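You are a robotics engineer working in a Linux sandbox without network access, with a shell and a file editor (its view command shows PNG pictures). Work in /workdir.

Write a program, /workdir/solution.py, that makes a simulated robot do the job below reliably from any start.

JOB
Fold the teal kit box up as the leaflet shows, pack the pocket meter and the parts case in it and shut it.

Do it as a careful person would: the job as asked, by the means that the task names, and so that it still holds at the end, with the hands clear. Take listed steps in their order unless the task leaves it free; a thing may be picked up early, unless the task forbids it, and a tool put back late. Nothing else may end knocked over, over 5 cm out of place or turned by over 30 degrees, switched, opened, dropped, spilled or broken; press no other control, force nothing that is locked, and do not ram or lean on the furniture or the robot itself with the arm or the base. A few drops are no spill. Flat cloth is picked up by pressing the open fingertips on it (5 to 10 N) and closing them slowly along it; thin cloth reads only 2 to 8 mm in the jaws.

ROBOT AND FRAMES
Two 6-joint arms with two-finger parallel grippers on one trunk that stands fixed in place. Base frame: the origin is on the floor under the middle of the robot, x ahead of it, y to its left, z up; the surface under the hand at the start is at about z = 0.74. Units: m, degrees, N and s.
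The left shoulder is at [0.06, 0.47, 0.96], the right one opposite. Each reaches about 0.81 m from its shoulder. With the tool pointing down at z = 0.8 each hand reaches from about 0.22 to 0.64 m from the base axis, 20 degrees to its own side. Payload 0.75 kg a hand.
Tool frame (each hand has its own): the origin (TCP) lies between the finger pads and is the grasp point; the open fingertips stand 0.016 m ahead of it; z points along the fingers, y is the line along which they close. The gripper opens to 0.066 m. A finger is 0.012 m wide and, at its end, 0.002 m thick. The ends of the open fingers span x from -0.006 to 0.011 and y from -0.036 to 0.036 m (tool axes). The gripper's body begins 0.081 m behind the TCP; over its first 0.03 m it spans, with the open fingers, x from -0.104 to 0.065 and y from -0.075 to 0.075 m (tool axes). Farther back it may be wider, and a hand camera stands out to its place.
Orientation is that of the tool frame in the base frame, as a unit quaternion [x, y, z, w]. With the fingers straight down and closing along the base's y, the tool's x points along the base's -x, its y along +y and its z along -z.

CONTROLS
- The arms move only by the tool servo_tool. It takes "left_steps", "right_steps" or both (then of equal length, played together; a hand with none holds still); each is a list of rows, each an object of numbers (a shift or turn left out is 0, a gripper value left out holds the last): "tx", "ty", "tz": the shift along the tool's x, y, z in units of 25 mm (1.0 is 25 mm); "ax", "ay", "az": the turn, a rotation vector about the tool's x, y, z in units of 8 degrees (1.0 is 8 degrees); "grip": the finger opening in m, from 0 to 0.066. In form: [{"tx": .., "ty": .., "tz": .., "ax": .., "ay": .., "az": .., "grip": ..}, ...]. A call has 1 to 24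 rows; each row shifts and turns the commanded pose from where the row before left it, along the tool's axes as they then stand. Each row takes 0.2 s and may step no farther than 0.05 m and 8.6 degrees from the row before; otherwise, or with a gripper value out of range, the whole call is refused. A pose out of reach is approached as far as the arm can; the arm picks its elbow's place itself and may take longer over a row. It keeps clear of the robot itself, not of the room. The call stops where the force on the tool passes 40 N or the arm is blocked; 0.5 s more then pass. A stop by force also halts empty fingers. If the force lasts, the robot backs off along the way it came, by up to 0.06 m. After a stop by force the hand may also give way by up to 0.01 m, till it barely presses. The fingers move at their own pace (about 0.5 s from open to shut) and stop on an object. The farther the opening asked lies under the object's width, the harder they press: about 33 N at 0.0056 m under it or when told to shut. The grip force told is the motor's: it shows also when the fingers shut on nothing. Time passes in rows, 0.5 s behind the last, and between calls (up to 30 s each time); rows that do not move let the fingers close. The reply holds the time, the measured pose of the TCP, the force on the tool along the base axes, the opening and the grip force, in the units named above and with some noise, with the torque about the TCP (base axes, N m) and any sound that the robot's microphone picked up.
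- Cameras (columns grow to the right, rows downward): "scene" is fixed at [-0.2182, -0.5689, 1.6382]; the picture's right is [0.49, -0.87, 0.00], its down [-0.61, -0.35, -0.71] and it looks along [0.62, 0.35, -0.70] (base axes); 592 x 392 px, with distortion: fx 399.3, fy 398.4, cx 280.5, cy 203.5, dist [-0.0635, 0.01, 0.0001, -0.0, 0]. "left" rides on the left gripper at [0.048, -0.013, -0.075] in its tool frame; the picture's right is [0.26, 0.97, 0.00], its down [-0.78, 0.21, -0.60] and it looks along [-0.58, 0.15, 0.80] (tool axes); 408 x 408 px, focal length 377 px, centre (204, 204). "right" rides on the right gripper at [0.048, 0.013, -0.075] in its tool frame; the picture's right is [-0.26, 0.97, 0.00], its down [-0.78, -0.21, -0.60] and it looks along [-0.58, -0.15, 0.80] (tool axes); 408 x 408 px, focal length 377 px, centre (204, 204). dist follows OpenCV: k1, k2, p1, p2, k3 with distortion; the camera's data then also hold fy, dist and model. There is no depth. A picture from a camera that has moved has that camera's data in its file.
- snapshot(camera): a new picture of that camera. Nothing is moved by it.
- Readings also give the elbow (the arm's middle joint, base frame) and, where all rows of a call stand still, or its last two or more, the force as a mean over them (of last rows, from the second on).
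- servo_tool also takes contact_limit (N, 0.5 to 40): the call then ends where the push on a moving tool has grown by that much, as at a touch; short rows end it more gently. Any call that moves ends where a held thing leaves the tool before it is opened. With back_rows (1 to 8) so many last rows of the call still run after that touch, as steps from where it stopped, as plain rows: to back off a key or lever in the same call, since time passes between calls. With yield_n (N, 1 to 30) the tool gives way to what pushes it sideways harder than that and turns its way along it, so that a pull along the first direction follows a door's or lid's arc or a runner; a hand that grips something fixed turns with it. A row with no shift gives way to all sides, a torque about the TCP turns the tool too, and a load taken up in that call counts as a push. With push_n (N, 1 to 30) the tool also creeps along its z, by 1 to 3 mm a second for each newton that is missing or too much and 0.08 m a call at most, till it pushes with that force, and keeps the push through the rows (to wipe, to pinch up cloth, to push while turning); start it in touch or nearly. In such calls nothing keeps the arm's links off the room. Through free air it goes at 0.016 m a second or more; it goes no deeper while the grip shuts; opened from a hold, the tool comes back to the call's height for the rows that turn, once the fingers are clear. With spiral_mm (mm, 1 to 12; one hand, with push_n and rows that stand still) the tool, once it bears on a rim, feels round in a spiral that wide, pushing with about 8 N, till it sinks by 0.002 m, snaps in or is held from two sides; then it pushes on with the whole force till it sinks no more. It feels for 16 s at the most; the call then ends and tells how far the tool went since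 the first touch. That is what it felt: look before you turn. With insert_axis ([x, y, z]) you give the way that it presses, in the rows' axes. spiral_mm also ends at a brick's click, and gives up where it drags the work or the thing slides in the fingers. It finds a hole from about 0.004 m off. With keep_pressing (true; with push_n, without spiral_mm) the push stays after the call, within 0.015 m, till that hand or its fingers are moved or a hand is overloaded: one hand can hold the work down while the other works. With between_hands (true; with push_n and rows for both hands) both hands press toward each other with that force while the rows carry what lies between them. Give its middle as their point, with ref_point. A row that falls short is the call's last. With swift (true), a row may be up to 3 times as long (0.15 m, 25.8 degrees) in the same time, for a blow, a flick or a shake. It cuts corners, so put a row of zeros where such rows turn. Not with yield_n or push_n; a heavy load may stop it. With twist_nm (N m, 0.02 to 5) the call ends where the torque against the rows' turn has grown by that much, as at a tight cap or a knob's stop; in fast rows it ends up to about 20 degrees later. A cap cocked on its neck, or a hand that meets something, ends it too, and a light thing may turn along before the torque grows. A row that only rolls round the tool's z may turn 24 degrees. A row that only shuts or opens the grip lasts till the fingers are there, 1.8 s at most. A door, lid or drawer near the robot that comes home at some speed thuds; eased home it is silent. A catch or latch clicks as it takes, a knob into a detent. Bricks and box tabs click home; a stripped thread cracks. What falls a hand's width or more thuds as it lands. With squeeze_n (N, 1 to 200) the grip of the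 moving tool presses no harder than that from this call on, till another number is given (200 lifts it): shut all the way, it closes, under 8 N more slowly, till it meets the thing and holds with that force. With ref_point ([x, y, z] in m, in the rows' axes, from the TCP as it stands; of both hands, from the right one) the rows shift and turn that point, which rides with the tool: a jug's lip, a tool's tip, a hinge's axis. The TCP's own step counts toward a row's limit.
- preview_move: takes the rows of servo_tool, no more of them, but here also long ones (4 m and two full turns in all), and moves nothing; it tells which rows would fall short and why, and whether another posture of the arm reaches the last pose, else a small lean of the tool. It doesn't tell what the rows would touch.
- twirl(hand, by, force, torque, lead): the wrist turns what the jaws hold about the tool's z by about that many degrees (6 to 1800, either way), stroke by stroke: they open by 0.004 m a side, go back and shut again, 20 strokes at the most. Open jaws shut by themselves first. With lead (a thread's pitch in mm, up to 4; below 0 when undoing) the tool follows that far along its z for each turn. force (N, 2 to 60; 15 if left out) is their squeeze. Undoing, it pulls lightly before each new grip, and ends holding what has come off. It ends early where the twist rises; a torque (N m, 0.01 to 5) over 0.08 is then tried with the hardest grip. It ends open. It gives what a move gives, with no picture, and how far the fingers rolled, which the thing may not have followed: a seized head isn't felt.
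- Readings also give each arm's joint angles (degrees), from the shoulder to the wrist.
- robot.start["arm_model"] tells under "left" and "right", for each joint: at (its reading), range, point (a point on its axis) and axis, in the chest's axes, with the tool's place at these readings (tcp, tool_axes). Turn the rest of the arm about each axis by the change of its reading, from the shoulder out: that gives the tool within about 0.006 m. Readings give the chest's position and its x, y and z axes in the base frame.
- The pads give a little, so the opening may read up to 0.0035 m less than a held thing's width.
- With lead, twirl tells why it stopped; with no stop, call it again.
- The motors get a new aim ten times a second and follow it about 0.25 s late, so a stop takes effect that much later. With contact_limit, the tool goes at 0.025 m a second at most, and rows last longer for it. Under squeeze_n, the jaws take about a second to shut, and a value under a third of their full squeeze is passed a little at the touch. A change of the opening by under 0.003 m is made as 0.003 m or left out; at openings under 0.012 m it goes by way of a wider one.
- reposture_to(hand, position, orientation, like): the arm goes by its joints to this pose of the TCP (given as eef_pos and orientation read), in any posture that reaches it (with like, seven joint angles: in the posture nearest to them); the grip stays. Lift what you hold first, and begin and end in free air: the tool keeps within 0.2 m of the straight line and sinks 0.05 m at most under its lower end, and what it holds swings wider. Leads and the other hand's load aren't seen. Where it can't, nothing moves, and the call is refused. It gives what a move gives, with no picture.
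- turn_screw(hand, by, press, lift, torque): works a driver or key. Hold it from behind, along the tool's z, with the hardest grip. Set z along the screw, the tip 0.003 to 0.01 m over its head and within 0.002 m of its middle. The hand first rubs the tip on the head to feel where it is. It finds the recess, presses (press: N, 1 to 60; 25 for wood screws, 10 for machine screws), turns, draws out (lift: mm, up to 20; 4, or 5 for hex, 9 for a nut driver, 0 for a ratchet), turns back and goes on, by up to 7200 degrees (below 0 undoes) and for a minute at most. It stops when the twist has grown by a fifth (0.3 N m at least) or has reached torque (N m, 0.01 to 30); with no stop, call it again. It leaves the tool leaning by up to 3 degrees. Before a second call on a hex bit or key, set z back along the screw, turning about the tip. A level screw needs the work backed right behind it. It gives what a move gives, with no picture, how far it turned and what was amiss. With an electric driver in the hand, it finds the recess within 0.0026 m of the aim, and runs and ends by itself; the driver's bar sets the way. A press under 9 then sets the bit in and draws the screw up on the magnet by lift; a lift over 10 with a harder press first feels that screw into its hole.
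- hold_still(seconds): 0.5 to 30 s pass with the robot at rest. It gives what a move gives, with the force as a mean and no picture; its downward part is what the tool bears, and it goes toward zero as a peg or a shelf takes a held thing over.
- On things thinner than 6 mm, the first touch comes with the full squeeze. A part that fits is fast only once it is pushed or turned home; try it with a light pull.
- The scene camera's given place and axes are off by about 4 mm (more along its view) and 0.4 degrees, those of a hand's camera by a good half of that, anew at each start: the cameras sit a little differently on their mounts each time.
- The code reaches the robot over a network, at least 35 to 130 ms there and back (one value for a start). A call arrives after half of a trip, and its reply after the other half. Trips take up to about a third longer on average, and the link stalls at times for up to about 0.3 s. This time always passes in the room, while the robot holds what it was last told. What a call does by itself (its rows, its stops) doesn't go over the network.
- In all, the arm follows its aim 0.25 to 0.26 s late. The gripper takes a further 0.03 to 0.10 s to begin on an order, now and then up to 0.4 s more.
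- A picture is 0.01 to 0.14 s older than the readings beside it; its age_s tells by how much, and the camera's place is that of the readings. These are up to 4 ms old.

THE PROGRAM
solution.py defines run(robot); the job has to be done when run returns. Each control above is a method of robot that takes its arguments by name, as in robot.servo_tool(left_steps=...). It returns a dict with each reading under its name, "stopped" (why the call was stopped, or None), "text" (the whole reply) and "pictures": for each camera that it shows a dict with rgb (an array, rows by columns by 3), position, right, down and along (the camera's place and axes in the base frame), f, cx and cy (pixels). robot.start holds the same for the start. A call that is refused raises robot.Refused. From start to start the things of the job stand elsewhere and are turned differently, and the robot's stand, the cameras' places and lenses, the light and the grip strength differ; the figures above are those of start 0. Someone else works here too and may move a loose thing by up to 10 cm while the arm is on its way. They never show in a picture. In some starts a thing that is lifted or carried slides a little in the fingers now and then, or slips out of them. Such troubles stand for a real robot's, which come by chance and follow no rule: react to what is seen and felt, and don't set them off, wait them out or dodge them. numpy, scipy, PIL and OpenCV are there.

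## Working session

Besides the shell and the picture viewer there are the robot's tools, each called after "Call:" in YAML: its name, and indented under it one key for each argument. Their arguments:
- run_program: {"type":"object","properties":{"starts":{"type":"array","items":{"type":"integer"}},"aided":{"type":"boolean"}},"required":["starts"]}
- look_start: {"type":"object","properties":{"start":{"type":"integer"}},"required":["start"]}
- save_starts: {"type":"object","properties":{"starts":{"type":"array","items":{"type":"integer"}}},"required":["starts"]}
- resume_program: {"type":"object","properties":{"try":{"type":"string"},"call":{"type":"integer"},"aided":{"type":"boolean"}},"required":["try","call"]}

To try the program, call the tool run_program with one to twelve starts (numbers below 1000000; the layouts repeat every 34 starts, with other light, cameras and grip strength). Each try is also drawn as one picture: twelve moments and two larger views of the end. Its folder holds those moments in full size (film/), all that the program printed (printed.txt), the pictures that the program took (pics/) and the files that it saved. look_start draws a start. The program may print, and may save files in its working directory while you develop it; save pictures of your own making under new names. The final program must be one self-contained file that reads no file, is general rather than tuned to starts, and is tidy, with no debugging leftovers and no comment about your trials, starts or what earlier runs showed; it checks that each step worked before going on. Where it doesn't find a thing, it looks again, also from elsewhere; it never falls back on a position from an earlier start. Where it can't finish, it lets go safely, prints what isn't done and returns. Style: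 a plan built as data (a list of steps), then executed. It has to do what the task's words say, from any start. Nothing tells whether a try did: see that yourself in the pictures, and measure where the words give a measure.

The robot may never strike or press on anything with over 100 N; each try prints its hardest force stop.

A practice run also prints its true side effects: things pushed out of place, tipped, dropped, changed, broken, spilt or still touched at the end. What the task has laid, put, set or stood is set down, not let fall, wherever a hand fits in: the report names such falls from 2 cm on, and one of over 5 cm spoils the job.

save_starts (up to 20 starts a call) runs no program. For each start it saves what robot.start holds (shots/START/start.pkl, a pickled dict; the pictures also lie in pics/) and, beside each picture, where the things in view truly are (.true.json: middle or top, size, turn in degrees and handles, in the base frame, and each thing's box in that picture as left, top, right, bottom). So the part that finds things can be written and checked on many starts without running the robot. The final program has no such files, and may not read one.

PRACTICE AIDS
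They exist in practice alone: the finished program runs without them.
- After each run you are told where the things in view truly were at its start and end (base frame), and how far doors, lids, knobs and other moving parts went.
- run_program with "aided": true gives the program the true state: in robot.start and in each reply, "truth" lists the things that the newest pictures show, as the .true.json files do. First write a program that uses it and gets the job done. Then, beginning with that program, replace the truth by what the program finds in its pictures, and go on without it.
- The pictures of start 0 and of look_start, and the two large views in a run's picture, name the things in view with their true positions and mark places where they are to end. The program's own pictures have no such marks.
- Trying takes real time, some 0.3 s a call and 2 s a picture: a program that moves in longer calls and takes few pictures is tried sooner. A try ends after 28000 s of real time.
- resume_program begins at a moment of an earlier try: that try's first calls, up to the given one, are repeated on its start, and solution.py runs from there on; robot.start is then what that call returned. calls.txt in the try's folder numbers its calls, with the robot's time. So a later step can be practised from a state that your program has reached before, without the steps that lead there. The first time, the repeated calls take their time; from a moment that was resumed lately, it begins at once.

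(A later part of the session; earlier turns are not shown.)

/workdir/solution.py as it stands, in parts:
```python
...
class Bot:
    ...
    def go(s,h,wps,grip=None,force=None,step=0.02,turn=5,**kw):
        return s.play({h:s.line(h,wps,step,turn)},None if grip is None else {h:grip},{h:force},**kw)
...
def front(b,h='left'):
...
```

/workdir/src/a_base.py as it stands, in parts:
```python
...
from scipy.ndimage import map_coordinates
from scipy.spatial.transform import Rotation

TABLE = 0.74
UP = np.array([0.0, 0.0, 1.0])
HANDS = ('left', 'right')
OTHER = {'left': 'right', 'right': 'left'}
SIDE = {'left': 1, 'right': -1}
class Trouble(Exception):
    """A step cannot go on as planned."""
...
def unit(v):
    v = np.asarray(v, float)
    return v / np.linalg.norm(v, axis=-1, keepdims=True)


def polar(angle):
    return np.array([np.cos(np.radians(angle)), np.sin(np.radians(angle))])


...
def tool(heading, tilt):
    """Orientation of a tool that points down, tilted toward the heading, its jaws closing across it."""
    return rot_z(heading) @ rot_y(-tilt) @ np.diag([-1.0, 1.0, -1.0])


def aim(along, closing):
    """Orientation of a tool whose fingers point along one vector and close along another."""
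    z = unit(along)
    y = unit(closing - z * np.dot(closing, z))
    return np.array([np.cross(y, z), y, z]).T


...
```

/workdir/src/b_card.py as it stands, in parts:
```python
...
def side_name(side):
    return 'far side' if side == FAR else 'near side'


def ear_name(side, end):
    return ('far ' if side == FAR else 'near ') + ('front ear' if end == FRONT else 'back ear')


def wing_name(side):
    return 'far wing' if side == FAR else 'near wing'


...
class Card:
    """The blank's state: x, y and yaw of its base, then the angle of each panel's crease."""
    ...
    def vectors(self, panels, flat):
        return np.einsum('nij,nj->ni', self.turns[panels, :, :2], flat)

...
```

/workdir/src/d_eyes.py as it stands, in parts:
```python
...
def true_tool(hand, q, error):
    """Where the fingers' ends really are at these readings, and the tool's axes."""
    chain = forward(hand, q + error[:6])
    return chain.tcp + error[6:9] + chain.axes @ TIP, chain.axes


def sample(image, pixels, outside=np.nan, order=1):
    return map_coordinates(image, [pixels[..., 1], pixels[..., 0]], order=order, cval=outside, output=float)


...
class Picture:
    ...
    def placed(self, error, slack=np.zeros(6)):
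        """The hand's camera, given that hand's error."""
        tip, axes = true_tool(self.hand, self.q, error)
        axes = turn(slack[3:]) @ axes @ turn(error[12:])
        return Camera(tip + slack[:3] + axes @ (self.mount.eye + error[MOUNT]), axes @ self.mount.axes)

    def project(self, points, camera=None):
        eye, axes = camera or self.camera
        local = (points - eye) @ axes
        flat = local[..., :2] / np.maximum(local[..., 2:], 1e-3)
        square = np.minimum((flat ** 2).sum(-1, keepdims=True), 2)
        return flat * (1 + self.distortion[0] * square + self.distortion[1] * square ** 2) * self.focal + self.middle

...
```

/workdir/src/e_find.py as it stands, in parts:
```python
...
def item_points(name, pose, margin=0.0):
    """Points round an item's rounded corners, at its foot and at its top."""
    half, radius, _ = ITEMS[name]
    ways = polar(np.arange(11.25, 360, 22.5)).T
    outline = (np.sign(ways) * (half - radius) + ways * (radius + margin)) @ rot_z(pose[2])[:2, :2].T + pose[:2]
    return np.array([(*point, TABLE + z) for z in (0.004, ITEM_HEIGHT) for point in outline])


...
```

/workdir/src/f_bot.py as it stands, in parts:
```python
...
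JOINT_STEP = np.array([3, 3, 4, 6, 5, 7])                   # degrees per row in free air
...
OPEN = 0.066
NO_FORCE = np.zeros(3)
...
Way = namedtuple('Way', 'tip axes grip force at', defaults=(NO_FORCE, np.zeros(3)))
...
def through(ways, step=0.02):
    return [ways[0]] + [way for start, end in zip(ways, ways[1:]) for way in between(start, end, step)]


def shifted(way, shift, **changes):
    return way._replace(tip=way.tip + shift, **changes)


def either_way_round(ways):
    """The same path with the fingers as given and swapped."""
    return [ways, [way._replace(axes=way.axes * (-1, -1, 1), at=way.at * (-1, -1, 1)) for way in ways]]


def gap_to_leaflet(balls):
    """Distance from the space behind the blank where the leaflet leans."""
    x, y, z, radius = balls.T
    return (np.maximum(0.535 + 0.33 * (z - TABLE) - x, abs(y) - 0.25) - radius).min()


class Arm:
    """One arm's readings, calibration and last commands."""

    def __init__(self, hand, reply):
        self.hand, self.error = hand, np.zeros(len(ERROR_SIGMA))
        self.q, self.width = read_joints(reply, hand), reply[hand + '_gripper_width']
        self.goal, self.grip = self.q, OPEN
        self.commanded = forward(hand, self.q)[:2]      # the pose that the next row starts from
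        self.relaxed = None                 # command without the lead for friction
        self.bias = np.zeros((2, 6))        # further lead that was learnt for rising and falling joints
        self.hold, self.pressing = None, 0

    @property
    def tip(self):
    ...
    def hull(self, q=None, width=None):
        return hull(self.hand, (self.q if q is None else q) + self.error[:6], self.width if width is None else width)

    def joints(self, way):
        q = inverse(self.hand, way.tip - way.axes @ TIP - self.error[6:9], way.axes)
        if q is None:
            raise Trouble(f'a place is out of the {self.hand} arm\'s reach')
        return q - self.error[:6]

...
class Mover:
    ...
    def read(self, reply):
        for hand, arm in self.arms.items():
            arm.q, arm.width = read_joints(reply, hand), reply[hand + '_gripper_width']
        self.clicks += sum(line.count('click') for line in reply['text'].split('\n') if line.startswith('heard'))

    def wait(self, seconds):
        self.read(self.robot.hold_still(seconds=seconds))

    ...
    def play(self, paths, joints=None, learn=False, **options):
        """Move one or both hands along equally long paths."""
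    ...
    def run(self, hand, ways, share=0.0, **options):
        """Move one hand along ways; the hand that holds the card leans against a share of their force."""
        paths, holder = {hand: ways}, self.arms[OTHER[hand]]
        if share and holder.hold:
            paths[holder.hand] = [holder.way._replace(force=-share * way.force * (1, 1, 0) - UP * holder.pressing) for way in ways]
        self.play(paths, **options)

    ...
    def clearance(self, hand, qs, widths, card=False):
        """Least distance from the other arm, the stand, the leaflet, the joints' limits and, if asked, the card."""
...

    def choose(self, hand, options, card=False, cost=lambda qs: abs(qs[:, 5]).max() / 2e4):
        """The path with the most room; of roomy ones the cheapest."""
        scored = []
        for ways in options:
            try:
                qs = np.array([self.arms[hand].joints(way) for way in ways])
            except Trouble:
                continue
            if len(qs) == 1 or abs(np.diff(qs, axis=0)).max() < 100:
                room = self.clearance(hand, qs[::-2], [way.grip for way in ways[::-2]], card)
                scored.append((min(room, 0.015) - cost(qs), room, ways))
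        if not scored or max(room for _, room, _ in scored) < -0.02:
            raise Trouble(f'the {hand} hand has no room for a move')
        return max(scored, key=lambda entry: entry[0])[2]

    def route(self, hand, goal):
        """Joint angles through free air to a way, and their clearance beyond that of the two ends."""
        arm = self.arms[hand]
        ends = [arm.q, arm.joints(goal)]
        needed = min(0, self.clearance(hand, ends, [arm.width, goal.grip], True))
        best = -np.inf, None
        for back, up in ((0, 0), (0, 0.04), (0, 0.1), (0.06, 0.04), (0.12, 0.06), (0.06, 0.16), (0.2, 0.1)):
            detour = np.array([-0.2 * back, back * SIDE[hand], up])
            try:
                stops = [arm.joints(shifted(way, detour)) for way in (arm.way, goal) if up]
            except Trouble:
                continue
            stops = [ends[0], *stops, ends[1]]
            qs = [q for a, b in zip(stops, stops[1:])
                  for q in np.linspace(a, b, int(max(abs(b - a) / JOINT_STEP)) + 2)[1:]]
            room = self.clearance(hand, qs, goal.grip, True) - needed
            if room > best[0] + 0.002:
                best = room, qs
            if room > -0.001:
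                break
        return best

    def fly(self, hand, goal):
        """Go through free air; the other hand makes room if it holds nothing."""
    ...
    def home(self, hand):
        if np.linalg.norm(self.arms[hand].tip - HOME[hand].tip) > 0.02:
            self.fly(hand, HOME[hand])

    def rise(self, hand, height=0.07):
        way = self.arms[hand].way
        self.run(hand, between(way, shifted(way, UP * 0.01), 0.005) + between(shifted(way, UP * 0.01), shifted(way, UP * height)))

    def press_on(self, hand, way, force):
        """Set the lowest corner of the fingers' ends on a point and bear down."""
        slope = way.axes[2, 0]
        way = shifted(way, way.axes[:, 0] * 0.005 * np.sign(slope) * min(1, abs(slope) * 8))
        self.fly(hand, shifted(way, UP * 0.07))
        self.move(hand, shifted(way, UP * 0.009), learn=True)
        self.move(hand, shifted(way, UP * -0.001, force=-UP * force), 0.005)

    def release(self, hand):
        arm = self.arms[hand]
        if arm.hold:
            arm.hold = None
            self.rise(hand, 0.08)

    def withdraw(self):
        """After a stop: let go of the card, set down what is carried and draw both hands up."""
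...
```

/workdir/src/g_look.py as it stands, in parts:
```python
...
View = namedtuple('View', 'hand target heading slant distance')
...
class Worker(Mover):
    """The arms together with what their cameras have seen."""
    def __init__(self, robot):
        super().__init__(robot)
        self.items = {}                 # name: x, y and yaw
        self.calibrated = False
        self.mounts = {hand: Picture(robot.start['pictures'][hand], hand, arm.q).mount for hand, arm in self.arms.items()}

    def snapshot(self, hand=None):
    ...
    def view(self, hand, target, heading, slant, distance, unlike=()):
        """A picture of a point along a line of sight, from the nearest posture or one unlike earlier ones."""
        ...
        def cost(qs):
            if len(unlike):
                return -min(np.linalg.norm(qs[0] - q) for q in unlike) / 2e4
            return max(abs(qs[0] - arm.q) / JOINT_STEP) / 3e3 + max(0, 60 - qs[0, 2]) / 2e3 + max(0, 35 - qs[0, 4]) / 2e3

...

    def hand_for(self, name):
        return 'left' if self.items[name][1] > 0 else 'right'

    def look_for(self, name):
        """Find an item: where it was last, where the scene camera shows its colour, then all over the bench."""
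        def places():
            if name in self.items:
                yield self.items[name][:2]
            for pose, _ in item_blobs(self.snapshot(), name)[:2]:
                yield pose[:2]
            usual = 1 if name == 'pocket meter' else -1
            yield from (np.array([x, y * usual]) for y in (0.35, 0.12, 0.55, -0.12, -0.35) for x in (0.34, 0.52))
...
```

View /workdir/view/a.png

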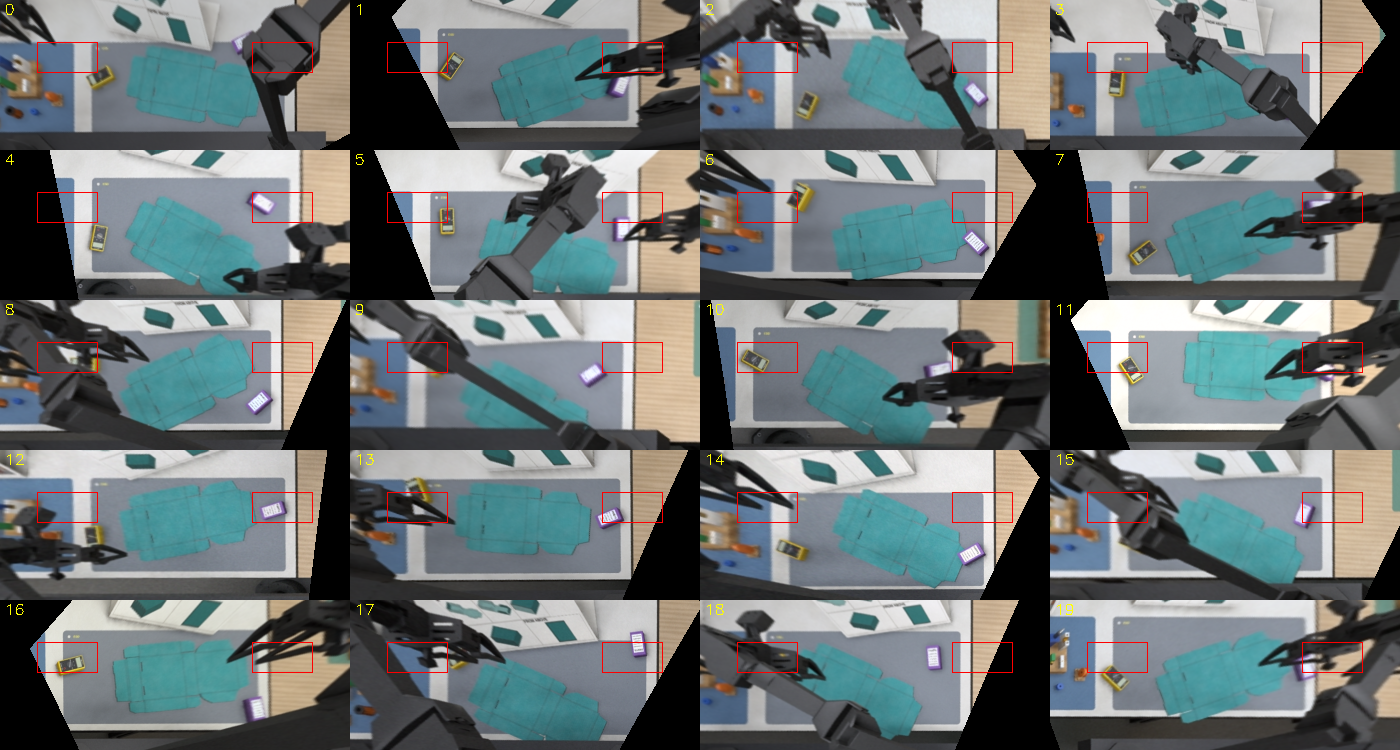

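```bash
cd /workdir; cat > src/h_fold.py <<'E'
# ---------------------------------------------------------------- handling the card

Hold = namedtuple('Hold', 'hand spot heading tilt grip force')      # a hand that pins the card down
Grasp = namedtuple('Grasp', 'panel point along')                    # in the coordinates of the flat blank
OUTER, INNER = 1, -1
WALL, WALL_TOP, LID = 49.2, 6.7, 163.1                              # heights of the panels
FLAP_GRASP = Grasp('flap', (0, -313.7), (0, 1))


class Section:
    """An upright plane across a crease of the base: millimetres outward from it and up from the table."""

    def __init__(self, card, crease, outward):
        self.origin, self.outward = card.at(*crease), card.axes @ (*outward, 0)

    def vector(self, v):
        return self.outward * v[0] + UP * v[1]

    def at(self, point):
        return self.origin + self.vector(point) / 1000

    def way(self, point, lean, opening, force=(0, 0), finger=OUTER):
        """A tool that leans to point inward, with its outer or its inner fingertip on a point."""
        across, half = self.vector(polar(-lean)), finger * opening / 2000
        return Way(self.at(point) - across * half, aim(self.vector(polar(-lean - 90)), across), opening / 1000,
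                   self.vector(force), np.array([0, half, 0]))


def chain(*links):
    """The end of links (length, angle) that start at a crease."""
    return (0, HALF_CARD) + sum(length * polar(angle) for length, angle in links)


def pin(bot, hold):
    """Have one hand pin the card down, or none."""
    for hand, arm in bot.arms.items():
        if arm.hold and (arm.hold != hold or np.linalg.norm(arm.tip - bot.card.at(*hold.spot)) > 0.02):
            bot.release(hand)
    if hold and not bot.arms[hold.hand].hold:
        bot.home(OTHER[hold.hand])
        way = Way(bot.card.at(*hold.spot), tool(bot.card.yaw + hold.heading, hold.tilt), hold.grip)
        bot.press_on(hold.hand, bot.choose(hold.hand, either_way_round([way]))[0], hold.force)
        bot.arms[hold.hand].hold, bot.arms[hold.hand].pressing = hold, hold.force


def sweep(card, pose, step):
    """The card on its straight way to another x, y and yaw."""
    change = np.subtract(pose, card.state[:3])
    count = int((np.hypot(*change[:2]) + abs(change[2]) * 0.004) / step) + 2
    return [card.placed(card.state[:3] + change * t) for t in np.linspace(0, 1, count)]


def drag(bot, pose):
    """Slide the blank over the mat under the fingertips of both hands."""
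    cards, paths, force = sweep(bot.card, pose, 0.006), {}, 6
    for hand, spots in (('left', (110, 165, 60)), ('right', (-200, -260, -165))):
        bot.home(OTHER[hand]) if not paths else None
        options = [[Way(card.at(0, y, 3), tool(card.yaw - heading * SIDE[hand], tilt), OPEN) for card in cards]
                   for y in spots for heading, tilt in ((60, 15), (90, 15), (40, 25), (75, 30))]
        ways = bot.choose(hand, options, thin=len(cards) // 3, first=0.001)
        bot.press_on(hand, ways[0], force)
        pull = unit(ways[-1].tip - ways[0].tip + 1e-9) * 0.4 - UP
        paths[hand] = [shifted(on_corner(way), UP * -0.001, force=pull * force) for way in ways]
    bot.play({hand: ways[1:] for hand, ways in paths.items()})
    bot.card = cards[-1]
    for hand in HANDS:
        bot.rise(hand, 0.08)


def prise(bot, hand, section, length, push, angle):
    """Catch a flat panel's cut edge with one fingertip and lever it up, so that it no longer lies flat."""
    def way(point, force=(0, 0)):
        return section.way(point, 9, 50, force)

    lever = [way(chain((length, a), (HALF_CARD, a - 90)) - (0, 3), polar(a + 90) * min(1, a / 14) * 130 / length - polar(a) * push)
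             for a in np.linspace(0, angle, 15)]
    bot.approach(hand, [way((length + 7, 5))] + lever, UP * 0.035)
    bot.run(hand, [way((length + 7, z), (0, -2)) for z in (2, 0, -2, -3)], 0.6)
    floor = (bot.arms[hand].tip - way((length + 7, 0)).tip)[2] * 1000
    bot.run(hand, [way((length + out, floor - 0.5), (-force, -1.5))
                   for out, force in ((7, 0), (5, 0.5), (3, 1), (1, 2), (-1, 3), (-2, 4), (-2, 5))], 0.6)
    caught = bot.arms[hand].tip - way((length, 0)).tip
    bot.run(hand, [shifted(w, caught) for w in lever], 0.6)
    top = length * polar(angle)
    bot.run(hand, through([way(top + (6, 0)), way((length + 10, top[1]))], 0.03), 0.6)


def prise_side(bot, side):
    prise(bot, 'left', Section(bot.card, (side * 86.5, 50), (side, 0)), 48.9, 5.5, 40)


def prise_front(bot):
    prise(bot, 'left', Section(bot.card, (0, 86.5), (0, 1)), 102.6, 3.5, 45)


def prise_lid(bot):
    prise(bot, 'right', Section(bot.card, (0, -86.5), (0, -1)), 252.6, 2.5, 45)


def overbend(card, name, usual):
    """How far to bend a crease so that it springs back to upright: farther if it has fallen short before."""
    return usual + (np.clip((90 - card[name]) * 1.2, 0, 14) if card[name] > 65 else 0)


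def raise_side(bot, side):
    """Sweep a side wall well past upright with one finger and keep it there until the crease has set."""
    name, section = side_name(side), Section(bot.card, (side * 86.5, 50), (side, 0))
    start, top = max(15, bot.card[name] - 5), overbend(bot.card, name, 138)

    def way(angle, share=1.0, out=0):
        edge = chain((48.9, angle), (HALF_CARD, angle - 90))
        point = edge + 12 * polar(-97) if angle < 83 else edge - 11 * polar(angle)
        force = np.interp(angle, [10, 30, 125, 150], [2, 3, 3, 10]) * polar(90 + max(angle, 80 + angle / 9))
        return section.way((point[0] + out, max(point[1], 3)), 7, np.interp(angle, [50, 120, 150], [50, 22, 4]), force * share)

    forth = [way(angle) for angle in np.linspace(start, top, int((top - start) / 6) + 2)]
    bot.approach('left', [way(start - 12, 0, 8)] + forth, UP * 0.05)
    bot.run('left', forth, 0.45)
    bot.wait(30)
    bot.run('left', [way(*key) for key in zip(np.linspace(top - 12, 74, 7), (0.6, 0.3, 0, 0, 0, 0, 0))], 0.45)
    bot.card = bot.card.bent({name: 87})
    bot.rise('left', 0.05)


def pinching(card, grasp, force=0.0):
    """The way of shut fingers that have a panel between them and push it the way that it folds."""
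    panel = [NAMES.index(grasp.panel)]
    normal = card.turns[panel[0], :, 2]
    return Way(card.points(panel, [grasp.point])[0], aim(card.vectors(panel, [grasp.along])[0], normal), 0.0, normal * force)


def folding(card, grasp, stations, force=0.0):
    """Ways that carry a pinched panel through stations (angles of creases), and the card at their end."""
    ways = []
    for angles in stations:
        end = card.bent(angles)
        distance = np.linalg.norm(pinching(end, grasp).tip - pinching(card, grasp).tip)
        count = int(max(abs(end.state - card.state).max() / 7, distance / 0.018)) + 1
        ways += [pinching(Card(state), grasp, force) for state in np.linspace(card.state, end.state, count + 1)[1:]]
        card = end
    return ways, card


def bend(bot, hand, grasp, stations, dwell, back, force=0.0, entry=None):
    """Pinch a panel, fold it through stations, wait for the crease to set, ease back and let go."""
    start = pinching(bot.card, grasp)
    forth, card = folding(bot.card, grasp, stations, force)
    ease, card = folding(card, grasp, [back])
    if entry:
        bot.approach(hand, entry + forth, UP * 0.04)
        bot.run(hand, through(entry, 0.008))
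    else:
        bot.approach(hand, [start._replace(grip=0.05)] + forth, start.axes[:, 2] * -0.06)
    bot.run(hand, [start] * 4)
    if not 0.0005 < bot.arms[hand].width < 0.006:
        raise Trouble(f'the fingers have missed the {grasp.panel}')
    bot.run(hand, forth)
    bot.wait(dwell)
    away = [shifted(ease[-1], ease[-1].axes[:, 2] * -d / 1000, grip=0.03) for d in (0, 0, 0, 10, 25, 40, 55)]
    bot.card = card
    bot.run(hand, ease + away)


def fold_ear(bot, hand, side, end):
    name = ear_name(side, end)
    grasp = Grasp(name, (side * 110, end * 121.3), (-side, 0))
    bend(bot, hand, grasp, [{name: overbend(bot.card, name, 152)}], 10, {name: 95}, 1.5)


def fold_wing(bot, side):
    name = wing_name(side)
    grasp = Grasp(name, (side * 112, -261.7), polar(90 + side * 20))
    bend(bot, 'right', grasp, [{name: overbend(bot.card, name, 152)}], 15, {name: 95})


def fold_flap(bot):
    stations = [{'back wall': 5, 'lid': 0, 'flap': 106}, {'flap': overbend(bot.card, 'flap', 138)}]
    bend(bot, 'right', FLAP_GRASP, stations, 10, {'back wall': 30, 'flap': 85})
    bot.card = bot.card.bent({'back wall': 8, 'lid': 12, 'flap': 82})


def edge_height(card, name, y):
    return (card.points([NAMES.index(name)], [(0, y)])[0, 2] - TABLE) * 1000 - HALF_CARD


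def raise_lid(bot):
    """Break in the lid's creases, so that it stands off the table; a low lid is scooped up with one finger."""
    entry = None
    if edge_height(bot.card, 'flap', -339) < 60:
        section = Section(bot.card, (0, -86.5), (0, -1))
        entry = [section.way(chain((reach, angle)) + (0, 0.5), lean, 40) for reach, angle, lean in (
            (266, 0, 45), (240, 0, 45), (240, 3, 48), (238, 7, 52), (235, 12, 57), (231, 17, 62), (227, 22, 65))]
        bot.card = bot.card.bent({'back wall': 22, 'lid': 0, 'flap': 0})
    bend(bot, 'right', FLAP_GRASP, [{'back wall': 91, 'lid': 0, 'flap': 0}], 10, {'back wall': 53}, entry=entry)
    bot.card = bot.card.bent({'back wall': 28, 'lid': 15})


def rolling_ways(section, card):
    """The inner finger lifts the front by its inner wall and rolls that over, while the outer one backs the wall."""
    def way(point, lean, opening, force=(0, 0)):
        return section.way(point, lean, opening, force, INNER)

    def behind(wall, roll, reach):
        return chain((WALL, wall), (WALL_TOP, wall + roll / 2), (reach, wall + roll), (2.5, wall + roll - 90))

    ways, rolled = [], min(90, card['wall top'] + card['inner wall'])
    if card['front wall'] < 25:
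        ways += [way(point, 45, 0) for point in ((118.5, 3), (111.5, 2.5), (104.5, 2.5), (97.5, 2.5), (93.5, 5))]
    for wall in np.arange(10 if ways else min(70, card['front wall'] // 5 * 5 - 15), 91, 5):
        point = behind(wall, max(wall / 4.5, rolled), np.interp(wall, [10, 90], [36, 32]))
        ways.append(way(point, 45, np.clip((point[1] - 20) * 0.9, 0, 49), polar(wall + 90) * 2))
    for roll in np.arange(25, 141, 5):
        point, force = behind(90, roll, np.interp(roll, [20, 90, 95, 140], [32, 28, 28, 40])), polar(180 + roll)
        across = (HALF_CARD, np.interp(roll, [95, 140], [22, 24])) - point
        if roll > 90:
            ways.append(way(point, np.degrees(np.arctan2(-across[1], across[0])), np.linalg.norm(across) - 2, force * 4 - (4, 0)))
        elif roll > rolled:
            ways.append(way(point, 45, 49, force * 4.5))
    ways += [way((HALF_CARD - w, z), 0, w, (0, -1)) for w, z in ((41, 22), (41, 17), (40, 12), (38, 8), (36, 5), (34, 4.5))]
    return ways


def roll_front(bot):
    """Stand the front wall up and roll the inner wall down over the ears."""
    section = Section(bot.card, (0, 86.5), (0, 1))
    ways = rolling_ways(section, bot.card)
    bot.approach('left', ways, UP * 0.04 + section.outward * 0.01)
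    bot.clicks = 0
    bot.run('left', ways[1:], 0.4)
    bot.card = bot.card.bent({'front wall': 90, 'wall top': 80, 'inner wall': 95})
    seat_front(bot, section)


def seat_front(bot, section):
    """From astride the front, squeeze its two walls together and push the tabs down to their slots."""
    def way(middle, z, opening, down=0.0):
        return section.way((middle, z), 0, 0, (0, -down))._replace(grip=opening / 1000)

    bot.run('left', [way(HALF_CARD - span / 2, 4.5, opening) for span, opening in (
        (30, 27), (26, 21), (22, 15), (18, 10), (14, 5), (10, 1), (10, 1), (10, 1))], 0.4)
    if bot.arms['left'].width > 0.0125:
        raise Trouble('the inner wall has not gone down over the ears')
    bot.run('left', [way(-3.5, 7.5, 20)] * 2)
    try:
        bot.run('left', [way(-3.5, 7.5, 0)] * 8 + [way(-3.5, 7.5 - k, 0, 2 * k) for k in (1, 2, 3, 4, 4)], squeeze_n=5)
    finally:
        bot.run('left', [way(-3.5, 4.5, 30)] * 3, squeeze_n=200)
    bot.rise('left', 0.075)


def lock_front(bot):
    """Press on the wall top until the tabs have clicked into their slots."""
    def way(z, force=0):
        return Way(bot.card.at(0, 81, z), aim(-UP, bot.card.x), 0.05, -UP * force)

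    bot.home('right')
    bot.approach('left', [way(57)], UP * 0.03)
    bot.run('left', [way(53 - force / 6, force) for force in (4, 4, 8, 8, 12, 12, 16, 16, 20, 20)])
    bot.card = bot.card.bent({'front wall': 90, 'wall top': 90, 'inner wall': 90})
    bot.rise('left')


def shut_lid(bot):
    """Lift the lid from behind and press it home, while the left fingers guide the flap in behind the front."""
    card, section = bot.card, Section(bot.card, (0, -86.5), (0, -1))

    def way(wall, lid, reach, force, off=2):
        slope = wall + lid
        point = chain((WALL, wall), (reach, slope), (off + 5 * abs(polar(slope - 45)[0]), slope - 90))
        return Way(section.at(point), tool(card.yaw + 85, 45), 0.0, section.vector(polar(slope + 90)) * force)

    # back wall, lid, where the fingers are on the lid, their force
    keys = np.array([(36, 22, 152, 1), (58, 33, 150, 1), (75, 30, 100, 1.5), (90, 25, 50, 3), (90, 45, 55, 4),
                     (90, 60, 70, 3), (90, 72, 90, 3), (90, 82, 100, 4)])
    slope = card['back wall'] + card['lid']
    first = (card['back wall'], card['lid'], np.interp(slope, keys[:, :2].sum(1), keys[:, 2]), 0)
    keys = np.r_[[first], keys[keys[:, :2].sum(1) > min(slope + 8, 160)]]
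    ways = [way(*key) for start, end in zip(keys, keys[1:]) for key in np.linspace(start, end, 7)[1:]]
    under = way(*first, 35)
    outside = shifted(under, section.outward * 0.04)
    bot.approach('right', [outside] + ways, section.outward * 0.02 + UP * 0.1)
    bot.run('right', through([outside, under, way(*first, 12)], 0.012) + ways, 0.3)
    holder, bot.arms['left'].hold = bot.arms['left'].way, None
    bot.run('left', through([holder._replace(tip=card.at(0, y, z)) for y, z in ((84, 58), (120, 100))]))
    bot.run('right', [way(*key) for key in np.linspace(keys[-1], (90, 90, 120, 6), 6)[1:]])
    bot.wait(10)
    bot.card = card.bent({'back wall': 90, 'lid': 90, 'flap': 90, wing_name(FAR): 90, wing_name(NEAR): 90})
    bot.rise('right', 0.1)


E
cat > src/i_pack.py <<'E'
# ---------------------------------------------------------------- handling the items

GRIP_HEIGHT = 0.0055
LANE = np.mgrid[0.27:0.441:0.017, -0.53:0.421:0.019].reshape(2, -1).T       # where the hands work low down


def carry(bot, name, pose, floor, height):
    """Take an item by its long sides, bring it to an x, y and yaw at some height and set it down on a floor."""
    bot.look_for(name)
    start = bot.items[name]
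    hand = 'left' if start[1] > 0 else 'right'
    if pose[1] * SIDE[hand] < -0.15:
        hand = OTHER[hand]
    arm, options = bot.arms[hand], []
    for tilt in (0, 15, -15, 28, -28):
        for half_turn in (-180, 0, 180):
            options += either_way_round([Way(np.r_[start[:2], TABLE + GRIP_HEIGHT], tool(start[2] + 90, tilt), OPEN),
                                         Way(np.r_[pose[:2], TABLE + GRIP_HEIGHT + floor], tool(pose[2] + 90 + half_turn, tilt), 0.046)])
    take, put = bot.choose(hand, options, thin=1, jump=200, first=0.0002, cost=strain)
    bot.fly(hand, shifted(take, UP * 0.07))
    bot.move(hand, take, learn=True)
    take = take._replace(grip=put.grip)
    bot.run(hand, [take] * 4)
    try:
        outline = item_points(name, start)[:16]
        arm.load = np.c_[(outline - take.tip) @ take.axes, np.full(16, 0.004)]
        for move in (lambda: bot.move(hand, shifted(take, UP * height)), lambda: bot.fly(hand, shifted(put, UP * (height - floor))),
                     lambda: bot.move(hand, shifted(put, UP * 0.007), learn=True)):
            if not 0.047 < arm.width < 0.056:
                raise Trouble(f'the {name} is not in the fingers')
            move()
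        bot.move(hand, shifted(put, UP * -0.0005), 0.004)
    finally:
        arm.load = None
    bot.items[name] = np.array(pose)
    bot.run(hand, [put._replace(grip=0.058)] * 3)
    bot.rise(hand, height + 0.02)


def strain(qs):
    """A cost for postures that are stretched or have a straight or much rolled wrist."""
    return max(0, 55 - qs[:, 2].min()) / 2e3 + max(0, 35 - qs[:, 4].min()) / 2e3 + abs(qs[:, 5]).max() / 1e5


def swept(card, poses):
    """Points of the table that the card passes over on its way through poses."""
    points = []
    for pose in poses:
        for card in sweep(card, pose, 0.03):
            points += [card.points(EDGE_PANEL[::2], EDGE_POINT[::2]), card.points(FACE_PANEL[::3], FACE_POINT[::3])]
    return np.concatenate(points)[:, :2]


def room_of(name, pose, tree):
    return tree.query(item_points(name, pose)[:16, :2])[0].min()


def keep_out(bot, poses, lane):
    return cKDTree(np.r_[swept(bot.card, poses), LANE[:len(LANE) * lane]])


def in_the_way(bot, name, poses, lane):
    return 0 if room_of(name, bot.items[name], keep_out(bot, poses, lane)) > 0.02 else 3


def park(bot, name, poses, lane):
    """Put an item on a bare spot of the bench that the blank and the hands do not need."""
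    side = np.sign(bot.items[name][1])
    hand = 'left' if side > 0 else 'right'
    bot.home(OTHER[hand])
    picture = bot.view(hand, np.array([0.44, 0.39 * side, TABLE]), -10 * side, 12, 0.4)
    bare = ((np.hypot(picture.green, picture.blue) < 0.14) & (picture.clear > 0)).astype(np.float32)
    now, later = keep_out(bot, poses, lane), keep_out(bot, PLACES, True)
    own, other = (cKDTree(item_points(n, bot.items[n])[:16, :2]) for n in sorted(ITEMS, key=lambda n: n != name))

    def merit(pose):
        points = np.concatenate([item_points(name, pose, margin)[:16] for margin in (-0.015, 0.008)])
        free = (sample(bare, picture.project(points), 0) > 0.5) | (own.query(points[:, :2])[0] < 0.035)
        return (3 * min(room_of(name, pose, now), 0.032) + min(room_of(name, pose, later), 0.035) + 0.1 * free.mean()
                + 3 * min(room_of(name, pose, other), 0.03) - 0.02 * np.hypot(pose[0] - 0.45, pose[1] - 0.35 * side)
                - (gap_to_leaflet(np.c_[points, np.full(len(points), 0.04)]) < 0))

    spots = [(x, y * side, yaw) for x in np.arange(0.28, 0.545, 0.02) for y in np.arange(0.3, 0.55, 0.015) for yaw in (0, 90)]
    carry(bot, name, max(spots, key=merit), 0, 0.045)


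def place_in_box(bot, name):
    """An item's x and y in the box frame, and its turn from lying lengthwise."""
    pose = bot.items[name]
    return np.r_[(np.r_[pose[:2], TABLE] - bot.card.centre) @ bot.card.axes[:, :2] * 1000, (pose[2] - bot.card.yaw) % 180 - 90]


def off_berth(bot, name, y):
    return max(abs(place_in_box(bot, name) - (0, y, 0)) / (20, 7, 8))


def pack(bot, name, y):
    carry(bot, name, (*bot.card.at(0, y)[:2], bot.card.yaw + 90), 0.003, 0.075)


E
cat > src/j_plan.py <<'E'
# ---------------------------------------------------------------- the plan
# A step: the hand that holds the card, what to look at, how far the goal is missed (up to 1 is good) and the action.

Step = namedtuple('Step', 'text hold look miss act tries', defaults=(4,))
PLACES = [(0.388, 0.1, 0), (0.35, 0.1, 0), (0.35, 0, 0)]       # of the blank, for the near side, the far side and the rest
BERTHS = {'pocket meter': 28, 'parts case': -39}                # Y in the box


def does(function, *arguments):
    return lambda bot: function(bot, *arguments)


def seeing(view, *scans):
    return does(Worker.look, view, scans)


def scan(name, low, high, step=5):
    return [{name: angle} for angle in np.arange(low, high + 1, step)]


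def at_least(measure, least, slack):
    """A goal that is met at least, and will do up to slack under it."""
    return lambda bot: 1 + (least - measure(bot.card)) / slack


def bent(name, least, slack):
    return at_least(lambda card: card[name], least, slack)


def front_roll(card):
    return min(card['wall top'] + card['inner wall'], 2 * card['front wall'])


def clearing_steps(poses, lane):
    return [Step(f'put the {name} out of the way', None, does(Worker.look_for, name),
                 does(in_the_way, name, poses, lane), does(park, name, poses, lane)) for name in ITEMS]


def placing_step(pose):
    def miss(bot):
        return max(abs(bot.card.state[:3] - pose) / (0.01, 0.02, 3))

    return Step('slide the blank within reach', None, seeing(View('left', (0, 30, 0), -90, 20, 0.36)), miss, does(drag, pose))


def side_steps(side):
    name, hold = side_name(side), Hold('right', (-20 * side, -15, 3), 80, 45, 0, 20)
    look = seeing(View('left', (side * 100, 70, 10), -90 - side * 100, 30 - 5 * side, 0.26),
                  scan(name, 0, 110), *(scan(ear_name(side, end), -30, 20) for end in (FRONT, BACK)))
    return [Step(f'prise up the {name}', hold, look, bent(name, 9, 2), does(prise_side, side), 6),
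            Step(f'raise the {name}', hold, look, bent(name, 84, 4), does(raise_side, side))]


def ear_steps(hold, view, end):
    look = seeing(view, *(scan(ear_name(side, end), -30, 120, 6) for side in (FAR, NEAR)))
    return [Step(f'fold in the {ear_name(side, end)}', hold, look, bent(ear_name(side, end), 85, 4),
                 does(fold_ear, view.hand, side, end)) for side in (FAR, NEAR)]


def front_steps():
    hold = Hold('right', (0, -30, 3), 88, 40, 0, 17)
    look = seeing(View('left', (0, 125, 10), -90, 35, 0.28),
                  [{'front wall': wall, 'wall top': roll / 2, 'inner wall': roll / 2}
                   for wall in (0, 3, 6, 10, 15, 20, 30, 40, 50, 60, 70, 80, 90) for roll in (0, 8, 16, 30, 50, 70, 90, 120, 150, 180)])
    return [Step('prise up the front', hold, look, at_least(lambda card: edge_height(card, 'inner wall', 189), 8, 2), prise_front, 6),
            Step('roll the front over the ears', hold, look, at_least(front_roll, 160, 5), roll_front),
            Step('lock the front', None, look, lambda bot: 3 * (bot.clicks < 2), lock_front, 3)]


def lid_scan(slopes):
    return [{'back wall': slope * share, 'lid': slope * (1 - share)} for slope in slopes for share in (0.1, 0.4, 0.7, 1)]


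def lid_steps():
    hold = Hold('left', (0, 10, 3), -90, 12, OPEN, 12)
    edge = seeing(View('right', (0, -250, 20), 90, 35, 0.33), lid_scan((0, 2, 4, 7, 10, 15, 20, 27, 35, 42, 50, 60)))
    wings = seeing(View('right', (0, -215, 65), 90, 20, 0.3), lid_scan(range(10, 60, 5)),
                   *(scan(wing_name(side), -20, 110) for side in (FAR, NEAR)), scan('flap', -30, 110))
    return [Step('prise up the lid', hold, edge, at_least(lambda card: edge_height(card, 'flap', -339), 8, 2), prise_lid, 6),
            Step('raise the lid', hold, edge, at_least(lambda card: edge_height(card, 'lid', -299), 85, 20), raise_lid),
            *(Step(f'fold in the {wing_name(side)}', hold, wings, bent(wing_name(side), 84, 4), does(fold_wing, side))
              for side in (FAR, NEAR)),
            Step('fold in the flap', hold, wings, bent('flap', 77, 4), fold_flap)]


def shutting_step():
    look = seeing(View('right', (0, -90, 50), 35, 30, 0.38),
                  [{'back wall': wall, 'lid': lid} for wall in (0, 10, 20, 35, 50, 60, 70, 80, 90) for lid in range(0, 91, 10)])
    shut = at_least(lambda card: min(card['back wall'] + card['lid'] - 90, card['back wall'] + 3), 87, 2)
    return Step('shut the lid', Hold('left', (0, 83, 54), -90, 30, 0, 14), look, shut, shut_lid)


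PLAN = [Step('find the blank', None, Worker.survey, lambda bot: 3 * (not bot.calibrated), lambda bot: None, 2),
        *clearing_steps(PLACES[:1], False),
        placing_step(PLACES[0]),
        *clearing_steps(PLACES, True),
        *side_steps(NEAR),
        placing_step(PLACES[1]),
        *side_steps(FAR),
        placing_step(PLACES[2]),
        *ear_steps(Hold('right', (0, -200, 3), 60, 15, OPEN, 10), View('left', (0, 100, 20), -90, 25, 0.3), FRONT),
        *ear_steps(Hold('left', (0, 165, 3), -60, 15, OPEN, 10), View('right', (0, -100, 20), 90, 25, 0.3), BACK),
        *front_steps(),
        *lid_steps(),
        *(Step(f'pack the {name}', None, does(Worker.look_for, name), does(off_berth, name, y), does(pack, name, y), 5)
          for name, y in BERTHS.items()),
        shutting_step()]


def perform(bot, step):
    """Look and act until the step's goal is seen; tell whether it was."""
    for attempt in range(step.tries + 1):
        try:
            pin(bot, step.hold)
            if bot.seen != (step.look, step.hold):
                step.look(bot)
                bot.seen = step.look, step.hold
            miss = step.miss(bot)
            if miss <= 1 or attempt == step.tries:
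                return miss <= 2
            bot.seen = None
            pin(bot, step.hold)
            step.act(bot)
        except (Trouble, bot.robot.Refused) as trouble:
            print(f'{step.text}: {trouble}')
            bot.seen = None
            bot.withdraw()
    return False


def run(robot):
    bot = Worker(robot)
    for index, step in enumerate(PLAN):
        if not perform(bot, step):
            print('Not done:', '; '.join(step.text for step in PLAN[index:]))
            break
    else:
        print('The box is folded, packed and shut.')
    for hand in HANDS:
        try:
            bot.release(hand)
            bot.home(hand)
        except (Trouble, robot.Refused) as trouble:
            print(f'the {hand} hand stays where it is: {trouble}')
E
python3 - <<'E'
import re
p='/workdir/src/f_bot.py'; s=open(p).read()
s=s.replace('''def either_way_round(ways):
    """The same path with the fingers as given and swapped."""
    return [ways, [way._replace(axes=way.axes * (-1, -1, 1), at=way.at * (-1, -1, 1)) for way in ways]]
''','''def either_way_round(ways):
    """The same path with the fingers as given and swapped."""
    return [ways, [way._replace(axes=way.axes * (-1, -1, 1), at=way.at * (-1, -1, 1)) for way in ways]]


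def on_corner(way):
    """The way that has the lowest corner of the fingers' ends where their middle was."""
    return shifted(way, way.axes[:, 0] * 0.005 * np.clip(way.axes[2, 0] * 8, -1, 1))
''')
s=s.replace('''        self.hold, self.pressing = None, 0
''','''        self.hold, self.pressing = None, 0
        self.load = None                    # spheres in the tool frame that cover what is carried
''')
s=s.replace('''        return hull(self.hand, (self.q if q is None else q) + self.error[:6], self.width if width is None else width)
''','''        q = self.q if q is None else q
        balls = hull(self.hand, q + self.error[:6], self.width if width is None else width)
        if self.load is None:
            return balls
        tip, axes = true_tool(self.hand, q, self.error)
        return np.r_[balls, np.c_[tip + self.load[:, :3] @ axes.T, self.load[:, 3]]]
''')
s=s.replace('''        paths, holder = {hand: ways}, self.arms[OTHER[hand]]
''','''        ways = either_way_round(ways)[int(ways[0].axes[:, 1] @ self.arms[hand].way.axes[:, 1] < 0)]
        paths, holder = {hand: ways}, self.arms[OTHER[hand]]
''')
a=s.index('    def choose('); b=s.index('    def route(')
s=s[:a]+'''    def choose(self, hand, options, card=False, cost=strain, thin=2, jump=100, first=0.0):
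        """The path with the most room; of roomy ones the cheapest, with a bonus for coming first."""
        scored = []
        for rank, ways in enumerate(options):
            try:
                qs = np.array([self.arms[hand].joints(way) for way in ways])
            except Trouble:
                continue
            if len(qs) == 1 or abs(np.diff(qs, axis=0)).max() < jump:
                checked = [*range(0, len(qs) - 1, max(1, thin)), -1]
                room = self.clearance(hand, qs[checked], [ways[k].grip for k in checked], card)
                scored.append((min(room, 0.015) - cost(qs) - first * rank, room, ways))
        if not scored or max(room for _, room, _ in scored) < -0.02:
            raise Trouble(f'the {hand} hand has no room for a move')
        return max(scored, key=lambda entry: entry[0])[2]

'''+s[b:]
s=s.replace('''class Arm:
''','''def strain(qs):
    """A cost for postures that are stretched or have a straight or much rolled wrist."""
    return max(0, 55 - qs[:, 2].min()) / 2e3 + max(0, 35 - qs[:, 4].min()) / 2e3 + abs(qs[:, 5]).max() / 4e4


class Arm:
''')
s=s.replace('''        slope = way.axes[2, 0]
        way = shifted(way, way.axes[:, 0] * 0.005 * np.sign(slope) * min(1, abs(slope) * 8))
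''','''        way = on_corner(way)
''')
s=s.replace('''    def press_on(''','''    def approach(self, hand, ways, offset):
        """Come to the start of a path from a point beside it, with the fingers the better way round for all of it."""
        start = self.choose(hand, either_way_round(ways))[0]._replace(force=NO_FORCE)
        self.fly(hand, shifted(start, offset))
        self.move(hand, start, 0.012, learn=True)

    def press_on(''')
open(p,'w').write(s)
p='/workdir/src/i_pack.py'; s=open(p).read()
a=s.index('def strain('); b=s.index('def swept(')
s=s[:a]+s[b:]; s=s.replace(', first=0.0002, cost=strain)',', first=0.0002)')
open(p,'w').write(s)
p='/workdir/src/g_look.py'; s=open(p).read()
s=s.replace("        self.calibrated = False\n","        self.calibrated = False\n        self.seen = None                # what was last looked at, while nothing has been touched since\n")
s=s.replace("return max(abs(qs[0] - arm.q) / JOINT_STEP) / 3e3 + max(0, 60 - qs[0, 2]) / 2e3 + max(0, 35 - qs[0, 4]) / 2e3","return max(abs(qs[0] - arm.q) / JOINT_STEP) / 3e3 + strain(qs)")
a=s.index('    def hand_for('); b=s.index('    def look_for(')
s=s[:a]+s[b:]
open(p,'w').write(s)
p='/workdir/src/a_base.py'; s=open(p).read()
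s=s.replace("from scipy.spatial.transform","from scipy.spatial import cKDTree\nfrom scipy.spatial.transform")
open(p,'w').write(s)
p='/workdir/src/h_fold.py'; s=open(p).read()
s=s.replace("""    for hand, spots in (('left', (110, 165, 60)), ('right', (-200, -260, -165))):
        bot.home(OTHER[hand]) if not paths else None
""","""    bot.home('right')
    for hand, spots in (('left', (110, 165, 60)), ('right', (-200, -260, -165))):
""")
open(p,'w').write(s)
E
cat > mk <<'E'
#!/bin/bash
# mk [clean]: build solution.py, with the debug layer unless clean
cd /workdir; cat src/[a-j]_*.py > solution.py
[ "$1" = clean ] || cat dev/debug.py >> solution.py
python3 -c "import ast;ast.parse(open('solution.py').read())"; wc -l solution.py
E
sed -n 1,12p runs/053_start0/calls.txt; python3 - <<'E'
import pickle
log=pickle.load(open('/workdir/runs/053_start0/log.pkl','rb'))
for e in log:
    if e['kind']=='snap': print(list(e['r'].keys())); print(e['r']['text']); print([t['name'] for t in e['r']['truth']]); break
E
```

```text
1 1.4 s reposture_to
2 3.8 s reposture_to
3 3.9 s snapshot
4 3.9 s snapshot
5 4.0 s snapshot
6 6.6 s servo_tool
7 8.0 s servo_tool
8 9.3 s servo_tool
9 10.7 s servo_tool
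10 12.5 s servo_tool
11 13.8 s servo_tool
12 14.8 s servo_tool
['stopped', 'text', 'taken', 'truth', 'pictures']
taken
['teal kit box', 'pocket meter', 'teal kit box inside', 'parts case', 'teal kit box left back ear', 'teal kit box right back ear', 'teal kit box left side', 'teal kit box right side', 'teal kit box wall top', 'teal kit box back wall', 'teal kit box inner wall', 'teal kit box lid', 'teal kit box left lid wing', 'teal kit box right lid wing', 'orange pulley', 'pulley rest']
```

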